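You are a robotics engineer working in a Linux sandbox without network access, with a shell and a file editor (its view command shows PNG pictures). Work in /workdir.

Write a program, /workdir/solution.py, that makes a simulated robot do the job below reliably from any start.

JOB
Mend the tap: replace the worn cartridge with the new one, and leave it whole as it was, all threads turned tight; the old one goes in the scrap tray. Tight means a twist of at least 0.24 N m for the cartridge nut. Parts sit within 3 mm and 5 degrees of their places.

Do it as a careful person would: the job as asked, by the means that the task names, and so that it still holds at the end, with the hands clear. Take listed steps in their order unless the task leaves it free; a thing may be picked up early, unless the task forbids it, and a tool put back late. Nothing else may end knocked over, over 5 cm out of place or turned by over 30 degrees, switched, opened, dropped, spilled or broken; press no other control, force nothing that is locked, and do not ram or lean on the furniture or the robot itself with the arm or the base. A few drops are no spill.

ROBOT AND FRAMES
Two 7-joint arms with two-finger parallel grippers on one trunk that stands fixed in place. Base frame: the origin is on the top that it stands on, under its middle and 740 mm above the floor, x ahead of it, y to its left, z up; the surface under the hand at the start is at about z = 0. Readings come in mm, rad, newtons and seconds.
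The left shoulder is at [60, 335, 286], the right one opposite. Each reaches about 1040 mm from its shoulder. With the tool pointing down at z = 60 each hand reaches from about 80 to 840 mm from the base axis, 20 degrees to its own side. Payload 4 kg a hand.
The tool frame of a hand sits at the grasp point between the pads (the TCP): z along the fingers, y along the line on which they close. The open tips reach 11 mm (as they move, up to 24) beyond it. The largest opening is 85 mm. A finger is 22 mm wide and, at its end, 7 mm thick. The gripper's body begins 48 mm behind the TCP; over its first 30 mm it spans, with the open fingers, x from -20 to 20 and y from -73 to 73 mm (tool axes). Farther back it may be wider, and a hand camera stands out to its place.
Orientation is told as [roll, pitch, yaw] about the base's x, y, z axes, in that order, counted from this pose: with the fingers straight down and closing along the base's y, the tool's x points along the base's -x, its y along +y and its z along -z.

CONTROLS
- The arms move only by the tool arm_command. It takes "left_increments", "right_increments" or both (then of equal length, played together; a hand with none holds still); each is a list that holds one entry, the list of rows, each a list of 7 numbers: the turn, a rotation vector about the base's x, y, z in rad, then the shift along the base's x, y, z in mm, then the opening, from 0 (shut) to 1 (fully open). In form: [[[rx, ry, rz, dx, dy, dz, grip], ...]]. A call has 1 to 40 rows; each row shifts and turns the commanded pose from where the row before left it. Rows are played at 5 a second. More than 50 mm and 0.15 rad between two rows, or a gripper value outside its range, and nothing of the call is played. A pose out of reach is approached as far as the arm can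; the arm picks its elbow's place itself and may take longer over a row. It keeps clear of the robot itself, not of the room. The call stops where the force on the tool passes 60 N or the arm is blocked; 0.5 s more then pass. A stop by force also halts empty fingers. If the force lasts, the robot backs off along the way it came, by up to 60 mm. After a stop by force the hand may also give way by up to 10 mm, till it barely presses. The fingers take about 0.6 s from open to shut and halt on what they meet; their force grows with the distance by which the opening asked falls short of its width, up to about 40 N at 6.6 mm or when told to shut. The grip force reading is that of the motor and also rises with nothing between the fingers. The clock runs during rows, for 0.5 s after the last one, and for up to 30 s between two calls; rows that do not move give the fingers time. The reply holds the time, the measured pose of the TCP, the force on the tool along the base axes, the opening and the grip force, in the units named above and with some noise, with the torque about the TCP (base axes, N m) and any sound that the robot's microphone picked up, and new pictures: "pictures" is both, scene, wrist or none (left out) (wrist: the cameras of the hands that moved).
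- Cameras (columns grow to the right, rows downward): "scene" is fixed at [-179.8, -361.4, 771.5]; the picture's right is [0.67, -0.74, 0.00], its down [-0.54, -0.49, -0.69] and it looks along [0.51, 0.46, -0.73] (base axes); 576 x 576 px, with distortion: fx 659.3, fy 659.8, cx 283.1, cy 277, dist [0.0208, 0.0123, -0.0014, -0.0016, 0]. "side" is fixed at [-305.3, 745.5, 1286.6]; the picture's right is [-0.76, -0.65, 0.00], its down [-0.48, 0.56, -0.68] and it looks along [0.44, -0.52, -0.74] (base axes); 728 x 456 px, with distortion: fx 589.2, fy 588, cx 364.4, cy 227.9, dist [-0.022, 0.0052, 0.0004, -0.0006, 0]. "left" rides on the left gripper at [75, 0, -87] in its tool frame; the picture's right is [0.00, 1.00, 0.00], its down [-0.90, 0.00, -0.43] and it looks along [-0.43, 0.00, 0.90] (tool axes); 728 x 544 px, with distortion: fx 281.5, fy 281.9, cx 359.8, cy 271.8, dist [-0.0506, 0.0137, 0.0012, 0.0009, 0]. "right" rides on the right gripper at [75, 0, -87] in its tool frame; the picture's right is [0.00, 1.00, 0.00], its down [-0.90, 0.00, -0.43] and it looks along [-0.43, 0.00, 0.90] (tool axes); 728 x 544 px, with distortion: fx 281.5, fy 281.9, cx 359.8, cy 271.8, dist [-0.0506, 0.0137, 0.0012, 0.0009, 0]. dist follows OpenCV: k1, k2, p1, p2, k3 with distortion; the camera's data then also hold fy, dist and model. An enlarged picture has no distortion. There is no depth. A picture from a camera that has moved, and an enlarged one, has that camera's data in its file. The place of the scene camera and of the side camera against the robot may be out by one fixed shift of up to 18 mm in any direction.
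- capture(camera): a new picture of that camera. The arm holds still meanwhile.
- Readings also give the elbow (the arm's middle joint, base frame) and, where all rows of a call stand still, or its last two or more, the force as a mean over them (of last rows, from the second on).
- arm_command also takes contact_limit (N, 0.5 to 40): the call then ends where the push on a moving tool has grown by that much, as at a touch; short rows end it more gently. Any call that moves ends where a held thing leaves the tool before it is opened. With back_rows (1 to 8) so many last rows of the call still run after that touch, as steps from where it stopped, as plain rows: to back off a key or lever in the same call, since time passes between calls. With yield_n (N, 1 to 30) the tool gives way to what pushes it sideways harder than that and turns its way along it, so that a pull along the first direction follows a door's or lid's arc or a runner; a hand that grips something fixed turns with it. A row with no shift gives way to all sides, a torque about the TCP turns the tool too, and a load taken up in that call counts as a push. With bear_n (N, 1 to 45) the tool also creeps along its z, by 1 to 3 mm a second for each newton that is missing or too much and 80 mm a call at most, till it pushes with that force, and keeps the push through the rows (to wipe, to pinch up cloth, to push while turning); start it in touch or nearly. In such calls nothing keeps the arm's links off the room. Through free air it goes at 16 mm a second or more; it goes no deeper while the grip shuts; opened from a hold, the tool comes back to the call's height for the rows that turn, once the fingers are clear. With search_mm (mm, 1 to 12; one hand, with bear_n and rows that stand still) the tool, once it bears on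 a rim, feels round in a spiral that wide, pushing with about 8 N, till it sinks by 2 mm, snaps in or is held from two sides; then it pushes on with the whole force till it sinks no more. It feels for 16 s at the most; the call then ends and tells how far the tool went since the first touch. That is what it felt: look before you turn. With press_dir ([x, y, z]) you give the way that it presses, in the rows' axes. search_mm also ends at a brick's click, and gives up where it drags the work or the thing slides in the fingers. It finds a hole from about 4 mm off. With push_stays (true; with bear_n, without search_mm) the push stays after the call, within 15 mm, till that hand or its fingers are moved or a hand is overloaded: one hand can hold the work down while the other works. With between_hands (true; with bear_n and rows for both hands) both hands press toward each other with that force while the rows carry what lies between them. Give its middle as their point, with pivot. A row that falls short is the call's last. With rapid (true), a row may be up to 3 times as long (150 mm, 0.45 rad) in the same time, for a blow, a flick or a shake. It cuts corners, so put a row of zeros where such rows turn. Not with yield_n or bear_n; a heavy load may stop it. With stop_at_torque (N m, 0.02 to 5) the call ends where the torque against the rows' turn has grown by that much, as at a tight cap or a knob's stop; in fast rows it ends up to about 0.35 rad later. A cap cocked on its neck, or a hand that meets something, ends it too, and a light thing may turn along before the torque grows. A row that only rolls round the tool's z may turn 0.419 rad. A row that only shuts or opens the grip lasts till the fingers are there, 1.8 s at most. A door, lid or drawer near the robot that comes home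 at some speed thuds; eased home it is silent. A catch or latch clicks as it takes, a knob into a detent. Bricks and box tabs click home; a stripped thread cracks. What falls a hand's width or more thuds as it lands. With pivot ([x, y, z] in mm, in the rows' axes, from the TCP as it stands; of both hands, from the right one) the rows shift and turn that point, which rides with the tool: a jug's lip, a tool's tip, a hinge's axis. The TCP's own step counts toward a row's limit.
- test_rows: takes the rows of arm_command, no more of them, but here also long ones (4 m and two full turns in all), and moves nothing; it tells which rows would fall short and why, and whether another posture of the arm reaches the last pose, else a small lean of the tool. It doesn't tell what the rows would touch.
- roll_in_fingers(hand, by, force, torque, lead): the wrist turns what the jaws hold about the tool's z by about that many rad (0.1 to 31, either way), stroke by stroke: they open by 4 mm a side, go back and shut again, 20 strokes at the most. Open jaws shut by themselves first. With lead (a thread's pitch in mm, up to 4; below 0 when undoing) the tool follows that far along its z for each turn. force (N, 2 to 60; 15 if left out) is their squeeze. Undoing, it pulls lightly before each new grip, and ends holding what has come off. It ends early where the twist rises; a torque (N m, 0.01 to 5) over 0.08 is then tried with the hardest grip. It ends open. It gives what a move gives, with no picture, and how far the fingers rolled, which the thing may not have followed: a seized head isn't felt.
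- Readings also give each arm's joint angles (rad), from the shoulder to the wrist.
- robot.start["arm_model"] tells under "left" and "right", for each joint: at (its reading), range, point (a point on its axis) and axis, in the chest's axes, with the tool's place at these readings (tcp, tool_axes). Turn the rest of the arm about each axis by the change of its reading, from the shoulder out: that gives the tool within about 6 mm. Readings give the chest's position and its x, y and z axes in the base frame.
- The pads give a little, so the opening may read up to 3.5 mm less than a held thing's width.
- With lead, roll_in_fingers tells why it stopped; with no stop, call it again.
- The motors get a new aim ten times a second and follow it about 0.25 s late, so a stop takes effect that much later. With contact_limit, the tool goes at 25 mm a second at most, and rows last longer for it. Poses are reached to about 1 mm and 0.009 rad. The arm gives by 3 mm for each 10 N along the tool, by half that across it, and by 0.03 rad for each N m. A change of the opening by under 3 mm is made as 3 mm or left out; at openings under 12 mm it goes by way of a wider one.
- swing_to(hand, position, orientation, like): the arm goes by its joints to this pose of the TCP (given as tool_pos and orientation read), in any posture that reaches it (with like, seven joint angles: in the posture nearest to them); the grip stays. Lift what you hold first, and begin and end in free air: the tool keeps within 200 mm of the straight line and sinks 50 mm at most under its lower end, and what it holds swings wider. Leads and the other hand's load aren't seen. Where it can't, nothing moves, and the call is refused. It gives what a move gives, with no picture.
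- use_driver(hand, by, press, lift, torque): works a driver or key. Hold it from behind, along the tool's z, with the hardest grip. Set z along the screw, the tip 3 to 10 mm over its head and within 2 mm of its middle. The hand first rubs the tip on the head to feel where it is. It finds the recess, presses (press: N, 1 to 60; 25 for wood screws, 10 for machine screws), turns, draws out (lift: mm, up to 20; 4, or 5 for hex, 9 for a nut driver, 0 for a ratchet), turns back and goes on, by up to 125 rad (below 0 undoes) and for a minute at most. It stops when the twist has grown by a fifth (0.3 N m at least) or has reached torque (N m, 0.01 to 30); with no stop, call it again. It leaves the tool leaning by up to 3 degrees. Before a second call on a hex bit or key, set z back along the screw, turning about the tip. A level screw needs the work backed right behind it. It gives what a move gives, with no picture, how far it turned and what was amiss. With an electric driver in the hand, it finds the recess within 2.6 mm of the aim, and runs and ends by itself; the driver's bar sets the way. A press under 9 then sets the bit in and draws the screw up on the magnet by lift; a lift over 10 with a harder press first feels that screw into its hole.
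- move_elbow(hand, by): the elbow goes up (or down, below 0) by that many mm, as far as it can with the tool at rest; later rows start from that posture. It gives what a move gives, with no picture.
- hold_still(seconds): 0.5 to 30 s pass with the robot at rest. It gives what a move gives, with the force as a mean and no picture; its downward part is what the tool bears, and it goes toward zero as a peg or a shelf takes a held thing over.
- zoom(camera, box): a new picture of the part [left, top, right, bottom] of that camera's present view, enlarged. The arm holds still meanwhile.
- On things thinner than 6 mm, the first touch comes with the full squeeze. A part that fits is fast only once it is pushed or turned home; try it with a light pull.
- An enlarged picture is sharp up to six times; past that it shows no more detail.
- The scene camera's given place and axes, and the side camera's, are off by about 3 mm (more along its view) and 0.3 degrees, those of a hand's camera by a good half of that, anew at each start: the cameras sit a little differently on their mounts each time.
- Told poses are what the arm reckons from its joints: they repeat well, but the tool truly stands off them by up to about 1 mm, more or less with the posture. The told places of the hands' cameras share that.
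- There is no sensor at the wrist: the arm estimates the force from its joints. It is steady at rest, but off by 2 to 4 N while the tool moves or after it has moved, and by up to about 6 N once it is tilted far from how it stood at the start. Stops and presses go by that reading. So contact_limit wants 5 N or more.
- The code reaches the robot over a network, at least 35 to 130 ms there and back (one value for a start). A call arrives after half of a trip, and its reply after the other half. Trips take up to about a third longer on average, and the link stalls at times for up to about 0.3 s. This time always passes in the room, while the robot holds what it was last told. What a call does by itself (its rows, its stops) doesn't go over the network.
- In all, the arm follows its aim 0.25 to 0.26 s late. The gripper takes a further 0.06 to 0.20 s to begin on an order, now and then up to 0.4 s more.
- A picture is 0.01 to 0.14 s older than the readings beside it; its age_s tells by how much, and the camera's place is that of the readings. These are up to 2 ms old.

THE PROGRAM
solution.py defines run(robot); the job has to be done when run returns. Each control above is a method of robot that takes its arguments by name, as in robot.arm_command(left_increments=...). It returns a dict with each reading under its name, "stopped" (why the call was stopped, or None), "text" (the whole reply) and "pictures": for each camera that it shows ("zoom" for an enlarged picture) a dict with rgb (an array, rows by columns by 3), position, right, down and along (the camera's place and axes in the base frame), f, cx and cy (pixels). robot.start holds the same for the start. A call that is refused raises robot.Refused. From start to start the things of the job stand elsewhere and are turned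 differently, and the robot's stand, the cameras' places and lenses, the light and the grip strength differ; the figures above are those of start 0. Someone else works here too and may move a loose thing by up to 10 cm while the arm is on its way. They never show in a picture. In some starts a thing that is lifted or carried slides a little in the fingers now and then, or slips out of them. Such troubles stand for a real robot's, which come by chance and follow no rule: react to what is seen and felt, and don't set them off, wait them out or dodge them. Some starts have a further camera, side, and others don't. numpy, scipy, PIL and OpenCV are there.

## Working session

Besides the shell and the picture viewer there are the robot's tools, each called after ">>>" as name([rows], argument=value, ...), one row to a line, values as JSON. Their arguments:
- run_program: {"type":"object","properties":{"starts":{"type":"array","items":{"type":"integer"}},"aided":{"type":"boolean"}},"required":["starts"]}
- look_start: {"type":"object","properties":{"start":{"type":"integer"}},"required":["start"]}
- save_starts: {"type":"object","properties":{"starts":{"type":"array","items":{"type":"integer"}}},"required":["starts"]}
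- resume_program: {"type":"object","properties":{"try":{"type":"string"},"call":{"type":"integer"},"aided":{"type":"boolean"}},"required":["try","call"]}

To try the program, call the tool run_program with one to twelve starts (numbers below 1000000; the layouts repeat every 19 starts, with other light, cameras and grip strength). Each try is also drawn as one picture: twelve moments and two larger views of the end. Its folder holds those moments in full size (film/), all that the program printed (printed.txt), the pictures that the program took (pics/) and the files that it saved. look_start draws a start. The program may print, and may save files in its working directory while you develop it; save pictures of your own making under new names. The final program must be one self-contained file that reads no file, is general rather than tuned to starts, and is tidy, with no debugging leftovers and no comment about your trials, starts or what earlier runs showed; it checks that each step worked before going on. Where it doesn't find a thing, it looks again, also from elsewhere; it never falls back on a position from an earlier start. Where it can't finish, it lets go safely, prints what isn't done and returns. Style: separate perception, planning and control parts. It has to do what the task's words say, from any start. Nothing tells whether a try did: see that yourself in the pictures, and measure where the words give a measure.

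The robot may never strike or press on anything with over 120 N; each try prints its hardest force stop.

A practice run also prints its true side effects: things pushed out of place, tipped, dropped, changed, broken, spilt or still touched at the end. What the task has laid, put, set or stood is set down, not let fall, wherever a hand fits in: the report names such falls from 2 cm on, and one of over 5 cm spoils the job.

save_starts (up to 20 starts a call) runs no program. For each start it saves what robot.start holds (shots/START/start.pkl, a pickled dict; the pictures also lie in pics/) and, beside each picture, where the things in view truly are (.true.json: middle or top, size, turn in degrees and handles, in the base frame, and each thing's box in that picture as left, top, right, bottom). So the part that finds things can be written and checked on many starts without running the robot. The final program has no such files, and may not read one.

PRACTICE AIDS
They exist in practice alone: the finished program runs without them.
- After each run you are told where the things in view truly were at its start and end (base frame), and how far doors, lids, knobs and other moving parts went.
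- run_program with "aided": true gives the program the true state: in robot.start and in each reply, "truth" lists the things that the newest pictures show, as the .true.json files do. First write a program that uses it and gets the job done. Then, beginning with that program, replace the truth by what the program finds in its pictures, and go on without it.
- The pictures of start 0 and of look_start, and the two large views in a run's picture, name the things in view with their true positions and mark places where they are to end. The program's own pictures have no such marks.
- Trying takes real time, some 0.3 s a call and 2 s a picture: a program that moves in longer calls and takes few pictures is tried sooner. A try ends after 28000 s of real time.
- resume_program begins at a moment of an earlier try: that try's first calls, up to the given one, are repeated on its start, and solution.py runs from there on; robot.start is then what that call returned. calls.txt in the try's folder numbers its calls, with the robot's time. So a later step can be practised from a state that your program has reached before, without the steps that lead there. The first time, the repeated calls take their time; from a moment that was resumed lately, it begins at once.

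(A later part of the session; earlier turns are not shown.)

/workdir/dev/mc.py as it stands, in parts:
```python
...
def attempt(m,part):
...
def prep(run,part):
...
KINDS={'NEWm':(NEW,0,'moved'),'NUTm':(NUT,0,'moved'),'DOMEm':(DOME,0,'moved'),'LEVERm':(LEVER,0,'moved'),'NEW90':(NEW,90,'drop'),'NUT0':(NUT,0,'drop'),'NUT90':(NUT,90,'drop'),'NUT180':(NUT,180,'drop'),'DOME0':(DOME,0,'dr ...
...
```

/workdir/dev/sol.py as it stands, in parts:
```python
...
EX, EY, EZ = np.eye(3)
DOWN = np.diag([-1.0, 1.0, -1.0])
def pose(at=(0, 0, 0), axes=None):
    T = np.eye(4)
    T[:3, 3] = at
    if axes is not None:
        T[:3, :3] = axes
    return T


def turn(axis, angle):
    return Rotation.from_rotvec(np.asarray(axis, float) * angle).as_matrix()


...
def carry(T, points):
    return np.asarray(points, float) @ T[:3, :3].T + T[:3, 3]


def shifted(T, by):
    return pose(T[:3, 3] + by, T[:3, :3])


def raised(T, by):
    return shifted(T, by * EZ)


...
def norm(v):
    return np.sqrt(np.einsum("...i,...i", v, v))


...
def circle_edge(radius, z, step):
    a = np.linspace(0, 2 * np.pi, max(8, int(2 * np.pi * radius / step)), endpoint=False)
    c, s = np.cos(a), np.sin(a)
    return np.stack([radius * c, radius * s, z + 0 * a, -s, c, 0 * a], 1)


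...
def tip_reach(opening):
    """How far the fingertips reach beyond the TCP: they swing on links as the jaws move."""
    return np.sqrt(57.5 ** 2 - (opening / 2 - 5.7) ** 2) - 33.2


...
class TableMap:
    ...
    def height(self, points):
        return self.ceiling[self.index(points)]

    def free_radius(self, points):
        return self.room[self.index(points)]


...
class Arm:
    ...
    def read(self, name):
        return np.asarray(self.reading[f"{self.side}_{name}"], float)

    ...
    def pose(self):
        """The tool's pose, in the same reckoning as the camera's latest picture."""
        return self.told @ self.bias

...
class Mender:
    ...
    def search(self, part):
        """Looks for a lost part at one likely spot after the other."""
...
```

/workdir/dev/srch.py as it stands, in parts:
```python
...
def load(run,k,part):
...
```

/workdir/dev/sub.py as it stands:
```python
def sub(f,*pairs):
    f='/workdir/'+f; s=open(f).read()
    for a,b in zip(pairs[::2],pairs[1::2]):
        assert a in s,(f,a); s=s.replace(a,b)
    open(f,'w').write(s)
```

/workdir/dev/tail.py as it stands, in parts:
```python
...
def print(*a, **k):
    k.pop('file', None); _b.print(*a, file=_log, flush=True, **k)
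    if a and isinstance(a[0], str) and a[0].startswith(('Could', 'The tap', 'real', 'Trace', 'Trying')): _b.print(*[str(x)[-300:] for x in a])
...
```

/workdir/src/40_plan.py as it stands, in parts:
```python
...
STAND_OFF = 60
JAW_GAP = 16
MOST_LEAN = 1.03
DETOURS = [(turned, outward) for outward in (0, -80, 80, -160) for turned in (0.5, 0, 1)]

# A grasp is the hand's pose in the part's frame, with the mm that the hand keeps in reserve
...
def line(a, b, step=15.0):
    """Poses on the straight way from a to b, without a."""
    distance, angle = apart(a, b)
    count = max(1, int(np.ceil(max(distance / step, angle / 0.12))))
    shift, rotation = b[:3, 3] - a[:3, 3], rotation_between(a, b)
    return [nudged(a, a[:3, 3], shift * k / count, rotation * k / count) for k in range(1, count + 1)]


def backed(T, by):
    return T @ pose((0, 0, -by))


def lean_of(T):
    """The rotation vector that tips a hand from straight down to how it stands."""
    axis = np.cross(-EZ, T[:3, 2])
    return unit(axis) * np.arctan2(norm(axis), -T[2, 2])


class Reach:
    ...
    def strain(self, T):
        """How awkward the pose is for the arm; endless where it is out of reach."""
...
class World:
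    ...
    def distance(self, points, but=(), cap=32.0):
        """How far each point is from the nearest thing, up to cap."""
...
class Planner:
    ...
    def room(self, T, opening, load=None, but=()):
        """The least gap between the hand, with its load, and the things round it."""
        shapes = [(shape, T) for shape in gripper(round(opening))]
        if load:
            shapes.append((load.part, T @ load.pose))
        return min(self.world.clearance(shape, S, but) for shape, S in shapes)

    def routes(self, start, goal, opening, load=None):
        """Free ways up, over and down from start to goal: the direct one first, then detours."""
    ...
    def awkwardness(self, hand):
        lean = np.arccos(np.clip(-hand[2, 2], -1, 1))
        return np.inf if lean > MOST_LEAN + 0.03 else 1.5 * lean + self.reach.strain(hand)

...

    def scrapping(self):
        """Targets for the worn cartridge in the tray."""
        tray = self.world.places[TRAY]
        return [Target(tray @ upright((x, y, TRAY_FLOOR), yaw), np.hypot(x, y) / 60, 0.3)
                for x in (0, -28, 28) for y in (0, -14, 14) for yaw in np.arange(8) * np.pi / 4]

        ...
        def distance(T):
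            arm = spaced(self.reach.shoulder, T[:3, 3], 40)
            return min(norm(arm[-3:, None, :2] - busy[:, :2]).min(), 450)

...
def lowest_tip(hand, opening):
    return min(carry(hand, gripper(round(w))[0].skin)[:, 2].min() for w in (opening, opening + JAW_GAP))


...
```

```bash
cd /workdir; export OMP_NUM_THREADS=1; cat dev/troubles.py | head -30; python3 dev/troubles.py 2>&1 | tail -60; python3 dev/none.py LEVER0
```

```text
import glob,re,sys
for f in sorted(glob.glob('/workdir/runs/*/log.txt')):
    if f.split('/')[3][:3]<(sys.argv[1] if sys.argv[1:] else '000'): continue
    L=open(f).read().split('\n')
    for i,l in enumerate(L):
        if l.startswith(('Trying','Could not set')) and re.search('slipped|not where|did not close|met something',l):
            pos=[x for x in L[:i] if re.match(r'    t\d+',x)]
            p=lambda x: re.search(r'\(([-\d.]+) ([-\d.]+) ([-\d.]+)\|',x).groups()
            nxt=[x for x in L[i:] if 'anyhow' in x and float(re.search(r's=([\d.]+)',x).group(1))>0.47][:1]
            print(f.split('/')[3],re.sub('Trying again: the |Could not set it aside: the | of the fingers|as they should','',l)[:42],'|',[round(float(v)) for v in p(pos[-2])],'>',[round(float(v)) for v in p(pos[-1])],re.search(r'w[\d.]+',pos[-1]).group(0),'|',re.sub(r'\.\d+','',nxt[0].split('anyhow')[1].split(' s=')[0]) if nxt else None)
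018_start2 dome cover is not where it was. | [320, 120, 230] > [160, 120, 26] w44.4 |  DOME (320 119 124|y90 t0)
022_start4 dome cover is not where it was. | [271, -30, 210] > [271, -30, 210] w63.7 |  DOME (270 -29 124|y-179 t0)
022_start4 cartridge nut has slipped out. | [270, -31, 159] > [270, -31, 220] w0.0 | None
024_start12 new cartridge is not where it was. | [262, 60, 124] > [262, 61, 125] w39.3 |  NEW (200 113 -0|y100 t0)
025_start9 cartridge nut is not where it was. | [439, 99, 89] > [440, 99, 89] w50.5 |  NUT (367 72 -0|y-2 t0)
028_start11 fingers did not close on the cartridge nut | [150, 10, 29] > [150, 10, 29] w0.0 |  NUT (104 47 0|y90 t0)
028_start13 dome cover is not where it was. | [521, -41, 84] > [520, -41, 85] w64.3 |  DOME (472 -123 -0|y180 t0)
028_start15 cartridge nut has slipped out. | [320, 122, 164] > [320, 122, 224] w0.0 |  NUT (320 120 131|y1 t18)
028_start15 cartridge nut has slipped out. | [181, 21, 90] > [186, 23, 210] w0.0 |  NUT (123 0 17|y-135 t2)
028_start18 cartridge nut has slipped out. | [354, -183, 166] > [353, -183, 225] w0.0 |  NUT (353 -184 131|y-170 t20)
028_start18 cartridge nut has slipped out. | [414, -503, 90] > [417, -319, 209] w0.0 |  NUT (449 -380 -3|y-91 t9)
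028_start21 dome cover is not where it was. | [320, 120, 211] > [320, 120, 211] w63.6 |  DOME (320 119 124|y90 t0)
028_start22 cartridge nut has slipped out. | [353, -185, 165] > [353, -185, 202] w0.0 |  NUT (352 -185 124|y26 t0)
028_start23 dome cover is not where it was. | [270, -30, 211] > [270, -30, 210] w63.6 |  DOME (270 -30 124|y0 t0)
028_start23 dome cover is not where it was. | [269, -31, 211] > [270, -30, 211] w64.4 |  DOME (269 -30 124|y90 t0)
028_start23 dome cover is not where it was. | [270, -31, 210] > [270, -30, 210] w64.4 |  DOME (269 -30 124|y90 t0)
028_start23 dome cover is not where it was. | [270, -30, 210] > [270, -30, 212] w64.4 |  DOME (270 -30 124|y-89 t0)
028_start23 dome cover is not where it was. | [270, -30, 210] > [269, -30, 210] w64.4 |  DOME (269 -30 124|y0 t0)
028_start23 dome cover is not where it was. | [270, -30, 211] > [270, -30, 210] w64.4 |  DOME (270 -30 124|y90 t0)
028_start23 dome cover is not where it was. | [270, -30, 211] > [270, -30, 210] w64.4 |  DOME (269 -30 124|y90 t0)
028_start23 dome cover is not where it was. | [270, -30, 210] > [270, -30, 210] w64.4 |  DOME (269 -30 124|y90 t0)
028_start23 dome cover is not where it was. | [269, -30, 210] > [270, -30, 210] w64.4 |  DOME (269 -30 124|y90 t0)
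028_start23 dome cover is not where it was. | [270, -30, 211] > [270, -30, 211] w64.4 | None
028_start31 cartridge nut is not where it was. | [449, -91, 89] > [449, -91, 89] w50.5 |  NUT (417 -169 0|y115 t0)
029_start14 lever has slipped out. | [353, -184, 172] > [352, -184, 224] w0.0 |  LEVER (167 -217 -0|y-50 t0)
029_start18 cartridge nut has slipped out. | [355, -184, 162] > [355, -183, 223] w0.0 |  NUT (353 -184 132|y97 t22)
029_start18 dome cover has slipped out. | [593, -504, 25] > [593, -503, 85] w0.0 |  DOME (598 -473 -0|y89 t0)
029_start18 dome cover has slipped out. | [598, -474, 85] > [595, -466, 209] w0.0 |  DOME (584 -476 0|y-0 t0)
029_start22 cartridge nut has slipped out. | [473, -585, 91] > [473, -584, 151] w0.0 |  NUT (473 -585 0|y30 t0)
029_start23 new cartridge is not where it was. | [498, -266, 125] > [498, -266, 125] w39.2 |  NEW (414 -250 -0|y163 t0)
030_start15 cartridge nut has slipped out. | [361, 521, 89] > [360, 521, 89] w0.0 |  NUT (360 521 0|y-29 t0)
031_start39 fingers did not close on the cartridge nut | [181, 141, 29] > [182, 140, 30] w0.0 |  NUT (168 227 0|y32 t0)
031_start39 cartridge nut has slipped out. | [169, 222, 28] > [169, 223, 89] w0.0 |  NUT (173 217 0|y101 t0)
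031_start41 cartridge nut has slipped out. | [473, -583, 43] > [473, -583, 43] w0.0 |  NUT (473 -582 -0|y-30 t0)
031_start41 cartridge nut has slipped out. | [474, -583, 29] > [474, -583, 90] w0.0 |  NUT (473 -583 0|y-90 t0)
032_start39 cartridge nut has slipped out. | [319, 121, 163] > [318, 122, 183] w2.1 |  NUT (319 120 124|y7 t0)
032_start41 cartridge nut has slipped out. | [473, -584, 29] > [473, -584, 88] w0.0 |  NUT (473 -591 0|y29 t0)
032_start45 cartridge nut is not where it was. | [281, -82, 89] > [281, -82, 90] w50.4 |  NUT (263 -34 0|y-168 t0)
032_start50 lever is not where it was. | [170, 11, 86] > [170, 11, 87] w60.1 |  LEVER (127 -77 -0|y54 t2)
032_start52 fingers did not close on the dome cover . | [234, -4, 25] > [233, -4, 25] w0.0 |  DOME (228 -74 -0|y90 t0)
LEVER0 029_start22 [-171.0, 31.0] fit 232 reach 30 free 0 spots 92 placed 0 routed 0
LEVER0 029_start11 [12.0, -63.0] fit 232 reach 110 free 0 spots 55 placed 0 routed 0
LEVER0 029_start18 [29.0, -76.0] fit 232 reach 104 free 0 spots 94 placed 0 routed 0
LEVER0 029_start23 [80.0, -24.0] fit 232 reach 156 free 0 spots 78 placed 0 routed 0
LEVER0 029_start31 [-148.0, -7.0] fit 232 reach 64 free 0 spots 73 placed 0 routed 0
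LEVER0 030_start27 [63.0, -45.0] fit 232 reach 172 free 0 spots 71 placed 0 routed 0
LEVER0 030_start15 [132.0, -60.0] fit 232 reach 86 free 0 spots 82 placed 0 routed 0
LEVER0 030_start28 [12.0, -63.0] fit 232 reach 128 free 0 spots 86 placed 0 routed 0
LEVER0 030_start24 [133.0, -59.0] fit 232 reach 82 free 0 spots 78 placed 0 routed 0
LEVER0 031_start38 [-112.0, -142.0] fit 232 reach 134 free 0 spots 87 placed 0 routed 0
LEVER0 031_start39 [80.0, -24.0] fit 232 reach 204 free 0 spots 79 placed 0 routed 0
LEVER0 031_start41 [-196.0, -147.0] fit 232 reach 98 free 0 spots 92 placed 0 routed 0
```

```bash
cd /workdir; cat > dev/slides.py <<'EOF'
import glob,re,sys,numpy as np
for f in sorted(glob.glob('/workdir/runs/*/log.txt')):
    run=f.split('/')[3]
    if run[:3]<(sys.argv[1] if sys.argv[1:] else '027'): continue
    L=open(f).read().split('\n'); out=[]
    for i,l in enumerate(L):
        m=re.search(r'held (\w+) .* moved \[(.*?)\] \[(.*?)\]',l)
        if m:
            d=np.array(m.group(2).split(),float); r=np.array(m.group(3).split(),float)
            if np.linalg.norm(d)>1.6 or np.linalg.norm(r)>4: out.append('%s[%.0f,%.0f|%.0f]'%(m.group(1),d[0],d[2],r[1]))
        if 'slipped' in l: out.append('**'+l.split('the ')[1].split(' has')[0].replace('cartridge ','')+'**')
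    if out: print(run,' '.join(out))
EOF
python3 dev/slides.py
```

```text
028_start10 WORN[-1,1|-1] NEW[-1,1|-1]
028_start11 NUT[2,-1|0] WORN[-1,1|-1] NEW[-1,0|-1]
028_start13 NUT[-1,2|-0]
028_start14 WORN[-1,2|-1]
028_start15 LEVER[1,-2|-0] **nut** WORN[-0,1|-0] WORN[0,3|-0] NUT[1,-2|-0] NUT[1,2|-1] NUT[0,2|-1] NUT[-0,2|-0] NUT[0,4|-1] NUT[-0,4|-1] NUT[0,2|-0] NUT[-0,3|0] NUT[1,4|-1] NUT[0,3|0] NUT[-1,2|-3] NUT[2,3|-1] NUT[-0,4|-1] NUT[2,3|-1] NUT[1,-2|-0] NUT[1,2|-1] **nut**
028_start16 NUT[1,1|-0] WORN[-1,2|-1]
028_start18 LEVER[1,-2|-0] DOME[1,-2|0] **nut** NUT[0,2|-1] NUT[0,4|-1] NUT[0,2|0] NUT[-1,3|-4] NUT[-0,2|-0] NUT[-0,-2|-0] NUT[-0,4|7] NUT[1,2|0] NUT[0,2|1] NUT[0,4|0] NUT[1,-2|-0] NUT[1,-2|-1] NUT[0,-2|-0] NUT[1,3|-2] NUT[-0,4|-3] **nut**
028_start21 NUT[-2,-0|-0] NEW[-4,3|-1] NEW[-1,1|-0] NUT[-0,3|0]
028_start22 NUT[-0,2|0] NUT[0,2|0] NUT[0,2|-1] NUT[0,3|0] NUT[-0,4|-1] NUT[1,-1|-1] NUT[1,-2|-1] NUT[0,3|0] **nut** NUT[-2,2|-3]
028_start27 WORN[-1,2|-1] WORN[0,-1|-0]
028_start31 NUT[0,5|-0] WORN[-1,1|-1] WORN[-0,2|-0] NEW[-0,3|-0] NUT[-0,3|-0] NUT[-0,2|-1] NUT[1,3|-0] NUT[0,2|0] LEVER[0,-0|1]
029_start11 NUT[3,0|1] WORN[-1,2|-1] NEW[-1,1|-1]
029_start14 **lever** NUT[-0,5|-2] LEVER[0,0|-6]
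029_start18 LEVER[0,-2|-0] **nut** **dome cover** DOME[0,-2|0] **dome cover** DOME[1,-2|0] LEVER[1,-2|-1] LEVER[-0,0|3]
029_start20 LEVER[-0,-0|3] WORN[-1,2|-1] NUT[0,4|0]
029_start22 NUT[0,3|0] **nut**
029_start23 WORN[-1,2|-1] NEW[-2,2|-1] DOME[0,-0|0]
029_start26 NUT[-2,0|-1] WORN[2,-2|1] WORN[-2,2|-1]
029_start31 NUT[-1,2|1] WORN[-1,2|-0] NEW[-1,1|-1]
030_start15 NUT[10,7|18] **nut**
030_start19 WORN[-1,1|-1] NEW[0,-1|-1]
030_start24 WORN[-1,1|-0]
030_start26 NUT[-3,3|-0]
030_start27 DOME[1,-1|0] NEW[-0,1|7] NEW[0,-0|-0] LEVER[1,-1|2]
030_start28 NUT[2,-1|-0] WORN[-1,1|-0] NEW[-1,1|-1]
031_start38 NUT[0,2|-1] WORN[-1,2|-0]
031_start39 **nut**
031_start40 WORN[-1,1|-0]
031_start41 DOME[-1,2|1] NUT[0,2|0] NUT[0,13|-0] **nut** WORN[-1,2|-1] **nut** NUT[-1,2|-0] NUT[0,8|0]
031_start42 WORN[-1,2|-1] NEW[-1,2|-1]
031_start44 NUT[1,2|-0] WORN[-2,3|-0] NEW[-1,2|-1]
031_start48 WORN[-1,2|-0] WORN[1,-1|-0]
032_start39 LEVER[1,-1|0] **nut** WORN[-1,2|0] DOME[1,-2|0]
032_start41 WORN[-2,3|-1] **nut** NUT[-1,1|-0]
032_start45 WORN[-1,2|-0] NEW[-0,1|-1]
032_start46 NUT[-1,2|-1] WORN[-1,3|-1]
032_start50 NUT[-1,2|0] WORN[-2,2|-0]
032_start51 NUT[-1,2|0] WORN[-1,2|-0] NEW[-1,1|-1]
032_start52 NUT[-1,2|-0]
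```

```bash
cd /workdir; for r in 031_start41 030_start15 029_start18; do echo "=== $r"; grep -n -B9 -A1 "slipped" runs/$r*/log.txt | cut -c1-210; done | head -120
```

```text
=== 031_start41
120-    t206 r arm_ {} (353.15 -183.50 154.89|y-14.8 t0.3) w34.0 F[-0.3  1.4  0.1] q[-0.13  0.37 -0.76  2.09  0.35  0.81  2.04]  
121-    t208 r arm_ {'contact_limit': 9} (352.95 -182.99 161.69|y-15.0 t0.3) w34.0 F[ 1.1  1.1 -0.6] q[-0.14  0.36 -0.77  2.08  0.34  0.83  2.05]  
122-    t210 r arm_ {} (352.65 -182.89 221.79|y-15.0 t0.3) w34.0 F[ 1.7  0.7 -0.6] q[-0.23  0.25 -0.83  1.97  0.22  1.02  2.18]  
123-  #11 held NUT (353.40 -183.23 190.44|y165.4 t0.2) s=0.65 moved [ 0.11 -0.04  1.92] [-0.01  0.16 -0.5 ] [0.3s]
124-  parking (96, [(213, -4, 1.9), (473, -584, 2.4), (413, -584, 2.5)]) [0.2s]
125-    t218 r arm_ {} (474.30 -585.60 91.16|y149.8 t0.0) w34.0 F[ 0.9  0.7 -1.6] q[-0.48  0.66  0.12  1.67 -0.1   0.81  0.11]  
126-    t220 r arm_ {} (473.20 -583.00 42.75|y149.3 t0.4) w23.6 F[-0.6  1.   0.4] q[-0.49  0.74  0.1   1.72 -0.12  0.69  0.13]  
127-  #12 held NUT (473.32 -582.48 -1.10|y-30.7 t0.0) s=0.75 moved [ 0.17 -0.02 12.69] [-0.02 -0.12  0.38] [0.3s]
128-    t220 r arm_ {} (473.46 -582.91 42.60|y149.3 t0.3) w0.0 F[-0.4  0.9  0.7] q[-0.49  0.74  0.1   1.72 -0.12  0.69  0.13] stopped in row 1 (right hand): the held thing left the tool; the commanded pose is n
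129:Trying again: the cartridge nut has slipped out of the fingers.
130-    t222 r arm_ {} (473.46 -582.91 42.60|y149.3 t0.3) w30.0 F[-0.6  1.   0.5] q[-0.49  0.74  0.1   1.72 -0.12  0.69  0.13]  
--
186-    t307 r arm_ {} (474.01 -583.82 89.24|y149.7 t0.0) w60.0 F[ 1.6  0.7 -0.1] q[-0.26  0.7   0.47  1.69 -0.4   0.85  0.36]  
187-    t308 r arm_ {} (473.71 -583.52 88.94|y149.7 t0.0) w50.0 F[ 1.5  1.  -0.1] q[-0.26  0.7   0.47  1.69 -0.4   0.85  0.36]  
188-  #22 standing NUT (473.94 -582.87 -0.00|y-30.7 t0.0) s=0.79  [0.2s]
189-    t309 r arm_ {} (474.80 -582.55 61.01|y149.6 t0.0) w50.0 F[ 0.9 -0.1  0.3] q[-0.27  0.74  0.44  1.71 -0.42  0.79  0.38]  
190-    t311 r arm_ {'contact_limit': 9} (473.80 -582.95 30.41|y149.1 t0.0) w50.0 F[0.1 1.6 2.2] q[-0.29  0.8   0.41  1.73 -0.45  0.71  0.4 ]  
191-    t312 r arm_ {} (473.40 -582.15 29.11|y149.1 t0.0) w50.0 F[1.2 0.9 1.9] q[-0.29  0.8   0.41  1.73 -0.45  0.71  0.4 ]  
192-    t312 r arm_ {} (474.30 -583.35 29.41|y149.1 t0.0) w50.0 F[1.  1.5 1.9] q[-0.29  0.8   0.41  1.72 -0.45  0.71  0.4 ]  
193-    t314 r arm_ {} (474.30 -583.35 29.21|y149.1 t0.0) w34.0 F[1.2 1.3 2. ] q[-0.29  0.8   0.41  1.72 -0.45  0.71  0.4 ]  
194-    t316 r arm_ {} (474.10 -583.25 89.71|y149.1 t0.0) w0.0 F[0.  1.3 0.2] q[-0.26  0.69  0.46  1.69 -0.39  0.85  0.35] stopped in row 10 (right hand): the held thing left the tool; the commanded pose is now
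195:Trying again: the cartridge nut has slipped out of the fingers.
196-    t317 r arm_ {} (474.30 -583.25 89.81|y149.1 t0.0) w30.0 F[-0.1  1.3  0. ] q[-0.26  0.69  0.46  1.69 -0.39  0.85  0.35]  
=== 030_start15
188-    t303 l arm_ {} (359.32 520.77 61.20|y-150.2 t0.0) w50.5 F[ 0.4  1.2 -0.4] q[-0.17  0.56  0.54  2.16 -0.55  0.55  0.6 ]  
189-    t305 l arm_ {'contact_limit': 9} (361.21 520.88 29.09|y-149.8 t0.2) w50.5 F[0.7 1.1 0. ] q[-0.24  0.64  0.45  2.17 -0.63  0.46  0.67]  
190-    t306 l arm_ {} (360.31 520.38 30.30|y-149.8 t0.1) w50.5 F[ 0.7  1.4 -0.1] q[-0.24  0.64  0.45  2.17 -0.63  0.46  0.67]  
191-    t307 l arm_ {} (360.01 521.08 28.80|y-149.8 t0.3) w50.5 F[0.3 1.6 0.3] q[-0.24  0.64  0.45  2.17 -0.63  0.45  0.66]  
192-    t309 l arm_ {} (360.31 520.88 28.90|y-149.8 t0.3) w34.0 F[0.4 1.5 0.4] q[-0.23  0.64  0.46  2.17 -0.63  0.45  0.66]  
193-    t311 l arm_ {} (360.51 520.78 89.20|y-149.8 t0.1) w23.5 F[ 0.2  0.3 -0.6] q[-0.12  0.5   0.6   2.13 -0.47  0.64  0.52]  
194-  #24 held NUT (371.44 527.65 53.58|y124.6 t18.3) s=0.14 moved [10.31  0.01  7.09] [ -4.43  17.82 -34.1 ] [0.3s]
195-Trying again: it does not show how the cartridge nut sits in the fingers.
196-    t312 l arm_ {} (360.34 520.93 89.25|y-149.8 t0.2) w0.0 F[ 0.2  0.4 -0.6] q[-0.12  0.5   0.6   2.13 -0.47  0.64  0.52] stopped in row 1 (left hand): the held thing left the tool; the commanded pose is no
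197:Could not set it aside: the cartridge nut has slipped out of the fingers.
198-    t313 l arm_ {} (360.34 520.83 89.15|y-149.8 t0.2) w30.0 F[ 0.2  0.4 -0.6] q[-0.12  0.5   0.6   2.13 -0.47  0.64  0.52]  
=== 029_start18
117-    t250 r arm_ {} (353.92 -183.39 153.72|y-14.4 t0.2) w33.9 F[-2.9 -2.8 -0.1] q[-0.29  0.46 -1.01  2.09  0.53  0.87  1.86]  
118-    t253 r arm_ {} (353.92 -183.49 152.52|y-14.4 t0.2) w49.9 F[-0.9 -0.5 -0.3] q[-0.29  0.47 -1.    2.09  0.53  0.87  1.86]  
119-    t258 r arm_ {} (353.24 -184.18 152.73|y105.4 t0.3) w49.9 F[-0.9 -0.6  0.3] q[ 0.5   0.27  0.04  2.12 -0.01  0.75 -1.75]  
120-    t259 r arm_ {} (354.04 -183.98 154.03|y105.6 t0.3) w49.9 F[-0.4  0.2  0. ] q[ 0.5   0.27  0.04  2.12 -0.01  0.76 -1.75]  
121-    t260 r arm_ {} (353.54 -184.29 153.93|y105.6 t0.0) w33.9 F[-2.8 -0.2 -0.1] q[ 0.49  0.27  0.04  2.12 -0.02  0.75 -1.74]  
122-    t261 r arm_ {} (353.54 -184.29 153.93|y105.6 t0.0) w33.9 F[-3.4  0.5 -0.8] q[ 0.49  0.27  0.04  2.12 -0.02  0.75 -1.74]  
123-    t267 r arm_ {} (354.22 -183.70 154.53|y-14.0 t0.0) w33.9 F[-3.5 -0.7  0.7] q[-0.29  0.45 -0.99  2.09  0.5   0.86  1.9 ]  
124-    t268 r arm_ {'contact_limit': 9} (355.21 -183.50 161.83|y-14.3 t0.0) w33.9 F[-0.3  0.3 -0.7] q[-0.3   0.44 -1.    2.08  0.48  0.88  1.91]  
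125-    t271 r arm_ {} (354.72 -183.20 222.53|y-14.4 t0.2) w0.0 F[-0.5 -0.5  0.4] q[-0.43  0.34 -1.11  1.96  0.34  1.05  2.05] stopped in row 10 (right hand): the held thing left the tool; the commanded pose is
126:Trying again: the cartridge nut has slipped out of the fingers.
127-    t273 r arm_ {} (354.72 -183.20 222.63|y-14.4 t0.3) w30.0 F[-0.5 -0.5  0.4] q[-0.42  0.34 -1.11  1.96  0.34  1.06  2.05]  
--
267-== step 6 done (screw the nut tight) call 283 t=563
268-  grasp ('DOME', ('w48 p0 c0.0', '(593.16 -504.11 25.36|y172.5 t0.0)')) [1.5s]
269-    t571 r arm_ {} (594.08 -504.64 84.75|y172.7 t0.0) w49.9 F[ 0.5 -0.7 -0.6] q[-0.32  0.81 -0.    1.38  0.    0.95  0.18]  
270-    t572 r arm_ {} (594.68 -504.74 84.55|y172.5 t0.0) w64.0 F[ 0.6  0.6 -0.2] q[-0.32  0.81 -0.    1.37  0.    0.95  0.18]  
271-  #29 standing DOME (593.30 -504.14 0.00|y-0.6 t0.0) s=0.69  [0.1s]
272-    t574 r arm_ {} (592.96 -504.13 57.38|y172.6 t0.0) w64.0 F[-1.4  0.   0.8] q[-0.32  0.85 -0.    1.4   0.    0.89  0.18]  
273-    t576 r arm_ {'contact_limit': 9} (593.46 -503.93 25.48|y172.6 t0.0) w64.0 F[ 0.8 -0.3  0.5] q[-0.32  0.9  -0.    1.42  0.    0.82  0.18]  
274-    t578 r arm_ {} (593.26 -503.92 25.18|y172.6 t0.1) w46.8 F[ 0.7 -0.2  0.7] q[-0.32  0.9  -0.    1.42  0.    0.82  0.18]  
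275-    t582 r arm_ {} (593.06 -502.93 84.58|y172.6 t0.0) w0.0 F[ 0.4 -1.   0.3] q[-0.32  0.81 -0.    1.38  0.    0.95  0.18] stopped in row 10 (right hand): the held thing left the tool; the commanded pose is 
276:Trying again: the dome cover has slipped out of the fingers.
277-    t583 r arm_ {} (593.06 -503.13 84.48|y172.6 t0.0) w30.0 F[ 0.5 -1.1  0.5] q[-0.32  0.81 -0.    1.38  0.    0.95  0.18]  
--
287-  #31 standing DOME (598.50 -474.16 0.00|y89.9 t0.0) s=0.67  [0.2s]
288-    t612 r arm_ {} (598.64 -473.73 57.21|y-157.3 t0.0) w64.4 F[ 0.1 -0.4  0.1] q[-0.33  0.85 -0.11  1.41  0.1   0.89  0.58]  
289-    t614 r arm_ {'contact_limit': 9} (597.94 -475.03 25.51|y-157.8 t0.0) w64.4 F[ 0.8 -1.8  0.1] q[-0.32  0.9  -0.1   1.43  0.11  0.82  0.57]  
290-    t616 r arm_ {} (599.54 -473.83 25.81|y-157.8 t0.4) w64.4 F[ 0.5 -0.8  0.1] q[-0.31  0.9  -0.1   1.42  0.11  0.83  0.56]  
291-    t616 r arm_ {} (598.24 -473.93 26.21|y-157.8 t0.2) w64.4 F[-0.4  0.6  0.1] q[-0.31  0.9  -0.1   1.43  0.11  0.82  0.56]  
292-    t618 r arm_ {} (597.64 -474.03 25.41|y-157.4 t0.2) w46.8 F[-0.6 -1.5  0.5] q[-0.33  0.9  -0.1   1.43  0.11  0.81  0.58]  
293-    t621 r arm_ {} (597.74 -473.73 85.41|y-157.4 t0.2) w46.8 F[-0.1 -0.7 -0.2] q[-0.33  0.81 -0.12  1.4   0.1   0.94  0.58]  
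294-  #32 held DOME (598.95 -472.94 61.72|y89.6 t0.3) s=0.74 moved [ 0.39 -0.04 -1.73] [-0.01  0.43  0.18] [0.3s]
295-    t624 r arm_ {} (595.08 -465.96 209.00|y-158.4 t0.3) w0.0 F[ 0.6 -1.3  0.7] q[-0.32  0.65 -0.12  1.26  0.08  1.23  0.57] stopped in row 6 (right hand): the held thing left the tool; the commanded pose is
296:Trying again: the dome cover has slipped out of the fingers.
297-    t626 r arm_ {} (594.98 -465.86 208.60|y-158.4 t0.2) w30.0 F[ 0.9 -0.8  0.2] q[-0.32  0.65 -0.12  1.26  0.08  1.23  0.57]  
```

```bash
cd /workdir; cat dev/sub.py; cp -r src dev/src_033; python3 - <<'EOF'
import sys; sys.path.insert(0,'dev')
from sub import sub
sub('src/40_plan.py',
'''MOST_LEAN = 1.03
''','''MOST_LEAN = 1.03
DRAG_OPENING = 14
''',
'''    def scrapping(self):
''','''    def drags(self, part):
        """Strokes in which the fingertips bear on a part's top and draw it into the open, as the
        hand's first pose and the shift; the best first."""
        T = self.world.places[part]
        points, centre = carry(T, part.skin), carry(T, part.pivot)
        foot = np.r_[centre[:2], points[:, 2].min()]
        top = np.r_[centre[:2], points[norm(points[:, :2] - centre[:2]) < 25, 2].max()]
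        gap = min(0, self.world.distance(points + 3 * EZ, [part]).min()) - 1

        def room_after(shift):
            slid = np.vstack([points + 3 * EZ + shift * share for share in (0.1, 0.25, 0.5, 0.75, 1)])
            under = foot + shift + circle_edge(18, -3, 14)[:, :3]
            if (self.world.distance(slid, [part]).min() < gap or self.world.table.height(slid).max() > foot[2] + 3
                    or foot[2] > 10 and self.world.distance(under, [part]).max() > 0):
                return -np.inf
            over = foot + shift + np.outer([45, 80, 120], EZ) * (1 if foot[2] > 10 else 0.7)
            return min(self.world.distance(over, [part], 70.0).min(), self.world.table.free_radius(over[0]) + 15)

        shifts = [length * turn(EZ, a)[:, 0] for length in (30, 55, 85) for a in np.arange(16) * np.pi / 8]
        gains = [(room_after(shift) - room_after(0 * EZ) - norm(shift) / 10, shift) for shift in shifts]
        leans = [0 * EZ] + [lean * turn(EZ, a)[:, 0] for lean in (0.45, 0.85) for a in np.arange(8) * np.pi / 4]
        hands = [pose(top, turn(lean, 1) @ turn(EZ, yaw) @ DOWN) for lean in leans for yaw in np.arange(8) * np.pi / 4]
        hands = [backed(hand, tip_reach(DRAG_OPENING)) for hand in hands]
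        hands = [raised(hand, top[2] - lowest_tip(hand, DRAG_OPENING)) for hand in hands]
        hands = [hand for hand in hands if np.isfinite(self.awkwardness(hand) + self.reach.strain(backed(hand, STAND_OFF)))
                 and all(self.room(S, DRAG_OPENING, None, [part]) > 3 for S in line(backed(hand, STAND_OFF), hand, 20))]
        strokes = [(self.awkwardness(shifted(hand, shift)) - gain / 10, hand, shift) for hand in hands for gain, shift in gains]
        for cost, hand, shift in sorted(strokes, key=lambda stroke: stroke[0]):
            if np.isfinite(cost) and all(self.room(S, DRAG_OPENING, None, [part]) > 3
                                         for S in line(hand, shifted(hand, shift), 15)):
                yield hand, shift

    def scrapping(self):
''')
EOF
./build.sh
cat > dev/mcd.py <<'EOF'
import sys; sys.path[:0]=['/workdir/dev']
from mc import *
R=[r for r in pickle.load(open('/tmp/mc.pkl','rb')) if r[1]=='NONE' and (not sys.argv[1:] or r[0] in sys.argv[1:])]
C=collections.Counter(); cache={}
for name,how,run,c,rad,t,T in R:
    part=KINDS[name][0]; m=prep(run,part); m.world.places[part]=T; pl=m.planner; t0=time.time(); res=[]
    for k in range(2):
        m.arm.reach.barred=[]
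        d=next(((h,s) for h,s in itertools.islice(pl.drags(part),6) if next(pl.routes(m.arm.pose,backed(h,STAND_OFF),14),None)),None)
        if d is None: res.append('nodrag'); break
        m.world.places[part]=shifted(m.world.places[part],d[1]); how,g=attempt(m,part)
        res.append('%s(len %.0f lean %.2f)'%(how,norm(d[1]),norm(lean_of(d[0]))))
        if g: break
    C[name,res[-1].split('(')[0]]+=1
    print(name,run,c,rad,res,'%.0fs'%(time.time()-t0),flush=True)
print(sorted(C.items()))
EOF
export OMP_NUM_THREADS=1; timeout 570 python3 dev/mcd.py LEVER0 NUT0 NUT180 DOME0 DOME180 LEVER180
```

```text
def sub(f,*pairs):
    f='/workdir/'+f; s=open(f).read()
    for a,b in zip(pairs[::2],pairs[1::2]):
        assert a in s,(f,a); s=s.replace(a,b)
    open(f,'w').write(s)
NUT0 029_start11 [250.0, 24.0] 521 ['nodrag'] 0s
NUT0 029_start14 [-98.0, 2.0] 231 ['park(len 55 lean 0.45)'] 1s
NUT0 029_start31 [124.0, -133.0] 574 ['direct(len 85 lean 0.45)'] 2s
NUT0 030_start26 [223.0, 36.0] 506 ['nodrag'] 0s
NUT0 030_start28 [250.0, 25.0] 640 ['nodrag'] 0s
NUT180 029_start14 [-47.0, 8.0] 276 ['park(len 55 lean 0.45)'] 1s
NUT180 029_start31 [-99.0, 47.0] 660 ['park(len 85 lean 0.45)'] 3s
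NUT180 029_start31 [-138.0, 146.0] 753 ['nodrag'] 0s
NUT180 030_start26 [50.0, -29.0] 386 ['nodrag'] 1s
NUT180 030_start27 [301.0, 194.0] 621 ['nodrag'] 0s
NUT180 030_start27 [47.0, -8.0] 419 ['park(len 55 lean 0.85)'] 3s
NUT180 031_start39 [53.0, -19.0] 535 ['nodrag'] 0s
NUT180 031_start40 [87.0, 132.0] 681 ['park(len 55 lean 0.00)'] 2s
NUT180 031_start48 [53.0, -20.0] 616 ['nodrag'] 0s
DOME0 029_start18 [50.0, -22.0] 386 ['nodrag'] 1s
DOME0 029_start31 [179.0, -21.0] 697 ['nodrag'] 0s
DOME0 029_start31 [-111.0, 10.0] 621 ['direct(len 30 lean 0.45)'] 1s
DOME0 031_start41 [120.0, -35.0] 454 ['direct(len 30 lean 0.45)'] 2s
DOME180 029_start14 [238.0, -64.0] 569 ['park(len 30 lean 0.45)'] 3s
DOME180 029_start23 [71.0, -51.0] 371 ['nodrag'] 0s
DOME180 029_start31 [241.0, 78.0] 815 ['nodrag'] 0s
DOME180 030_start27 [41.0, -36.0] 394 ['nodrag'] 1s
DOME180 030_start15 [128.0, 2.0] 445 ['NONE(len 30 lean 0.00)', 'NONE(len 30 lean 0.00)'] 4s
DOME180 031_start39 [71.0, -51.0] 521 ['nodrag'] 0s
DOME180 031_start41 [123.0, 69.0] 438 ['park(len 55 lean 0.00)'] 2s
DOME180 031_start48 [-3.0, 226.0] 819 ['park(len 30 lean 0.45)'] 8s
DOME180 031_start48 [71.0, -51.0] 599 ['nodrag'] 0s
DOME180 031_start48 [6.0, 69.0] 675 ['NONE(len 30 lean 0.00)', 'park(len 30 lean 0.00)'] 14s
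LEVER0 029_start22 [-171.0, 31.0] 157 ['park(len 30 lean 0.45)'] 1s
LEVER0 029_start11 [12.0, -63.0] 398 ['direct(len 30 lean 0.00)'] 2s
LEVER0 029_start18 [29.0, -76.0] 388 ['direct(len 30 lean 0.00)'] 1s
LEVER0 029_start23 [80.0, -24.0] 397 ['nodrag'] 1s
LEVER0 029_start31 [-148.0, -7.0] 600 ['direct(len 55 lean 0.45)'] 1s
LEVER0 030_start27 [63.0, -45.0] 379 ['nodrag'] 1s
LEVER0 030_start15 [132.0, -60.0] 482 ['NONE(len 30 lean 0.85)', 'NONE(len 30 lean 0.45)'] 3s
LEVER0 030_start28 [12.0, -63.0] 549 ['direct(len 30 lean 0.00)'] 2s
LEVER0 030_start24 [133.0, -59.0] 542 ['nodrag'] 0s
LEVER0 031_start38 [-112.0, -142.0] 479 ['direct(len 55 lean 0.00)'] 1s
LEVER0 031_start39 [80.0, -24.0] 548 ['nodrag'] 1s
LEVER0 031_start41 [-196.0, -147.0] 273 ['direct(len 55 lean 0.00)'] 1s
LEVER0 031_start41 [145.0, 67.0] 461 ['direct(len 55 lean 0.00)'] 1s
LEVER0 031_start41 [111.0, 189.0] 435 ['direct(len 30 lean 0.45)'] 1s
LEVER0 031_start44 [-109.0, 126.0] 169 ['park(len 30 lean 0.45)'] 1s
LEVER0 031_start48 [-77.0, 179.0] 753 ['NONE(len 30 lean 0.45)', 'NONE(len 30 lean 0.45)'] 5s
LEVER0 031_start48 [80.0, -24.0] 627 ['nodrag'] 0s
LEVER0 031_start48 [-130.0, 190.0] 754 ['park(len 30 lean 0.45)'] 1s
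LEVER180 029_start14 [78.0, -8.0] 400 ['nodrag'] 1s
LEVER180 029_start23 [4.0, -74.0] 308 ['NONE(len 30 lean 0.00)', 'NONE(len 30 lean 0.00)'] 4s
LEVER180 029_start31 [-94.0, 209.0] 820 ['NONE(len 30 lean 0.85)', 'nodrag'] 10s
LEVER180 029_start31 [30.0, 182.0] 820 ['NONE(len 30 lean 0.45)', 'NONE(len 30 lean 0.45)'] 2s
LEVER180 030_start26 [-98.0, 72.0] 208 ['park(len 55 lean 0.45)'] 2s
LEVER180 030_start27 [122.0, -56.0] 357 ['park(len 55 lean 0.45)'] 3s
LEVER180 031_start41 [58.0, -22.0] 392 ['nodrag'] 1s
LEVER180 031_start41 [4.0, 143.0] 321 ['park(len 55 lean 0.00)'] 1s
LEVER180 031_start44 [55.0, -11.0] 381 ['park(len 30 lean 0.45)'] 4s
LEVER180 031_start48 [61.0, 49.0] 681 ['park(len 30 lean 0.00)'] 3s
[(('DOME0', 'direct'), 2), (('DOME0', 'nodrag'), 2), (('DOME180', 'NONE'), 1), (('DOME180', 'nodrag'), 5), (('DOME180', 'park'), 4), (('LEVER0', 'NONE'), 2), (('LEVER0', 'direct'), 8), (('LEVER0', 'nodrag'), 5), (('LEVER0', 'park'), 3), (('LEVER180', 'NONE'), 2), (('LEVER180', 'nodrag'), 3), (('LEVER180', 'park'), 5), (('NUT0', 'direct'), 1), (('NUT0', 'nodrag'), 3), (('NUT0', 'park'), 1), (('NUT180', 'nodrag'), 5), (('NUT180', 'park'), 4)]/workdir/dev/sol.py:1371: RuntimeWarning: invalid value encountered in scalar subtract
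  strokes = [(self.awkwardness(shifted(hand, shift)) - gain / 10, hand, shift) for hand in hands for gain, shift in gains]
```

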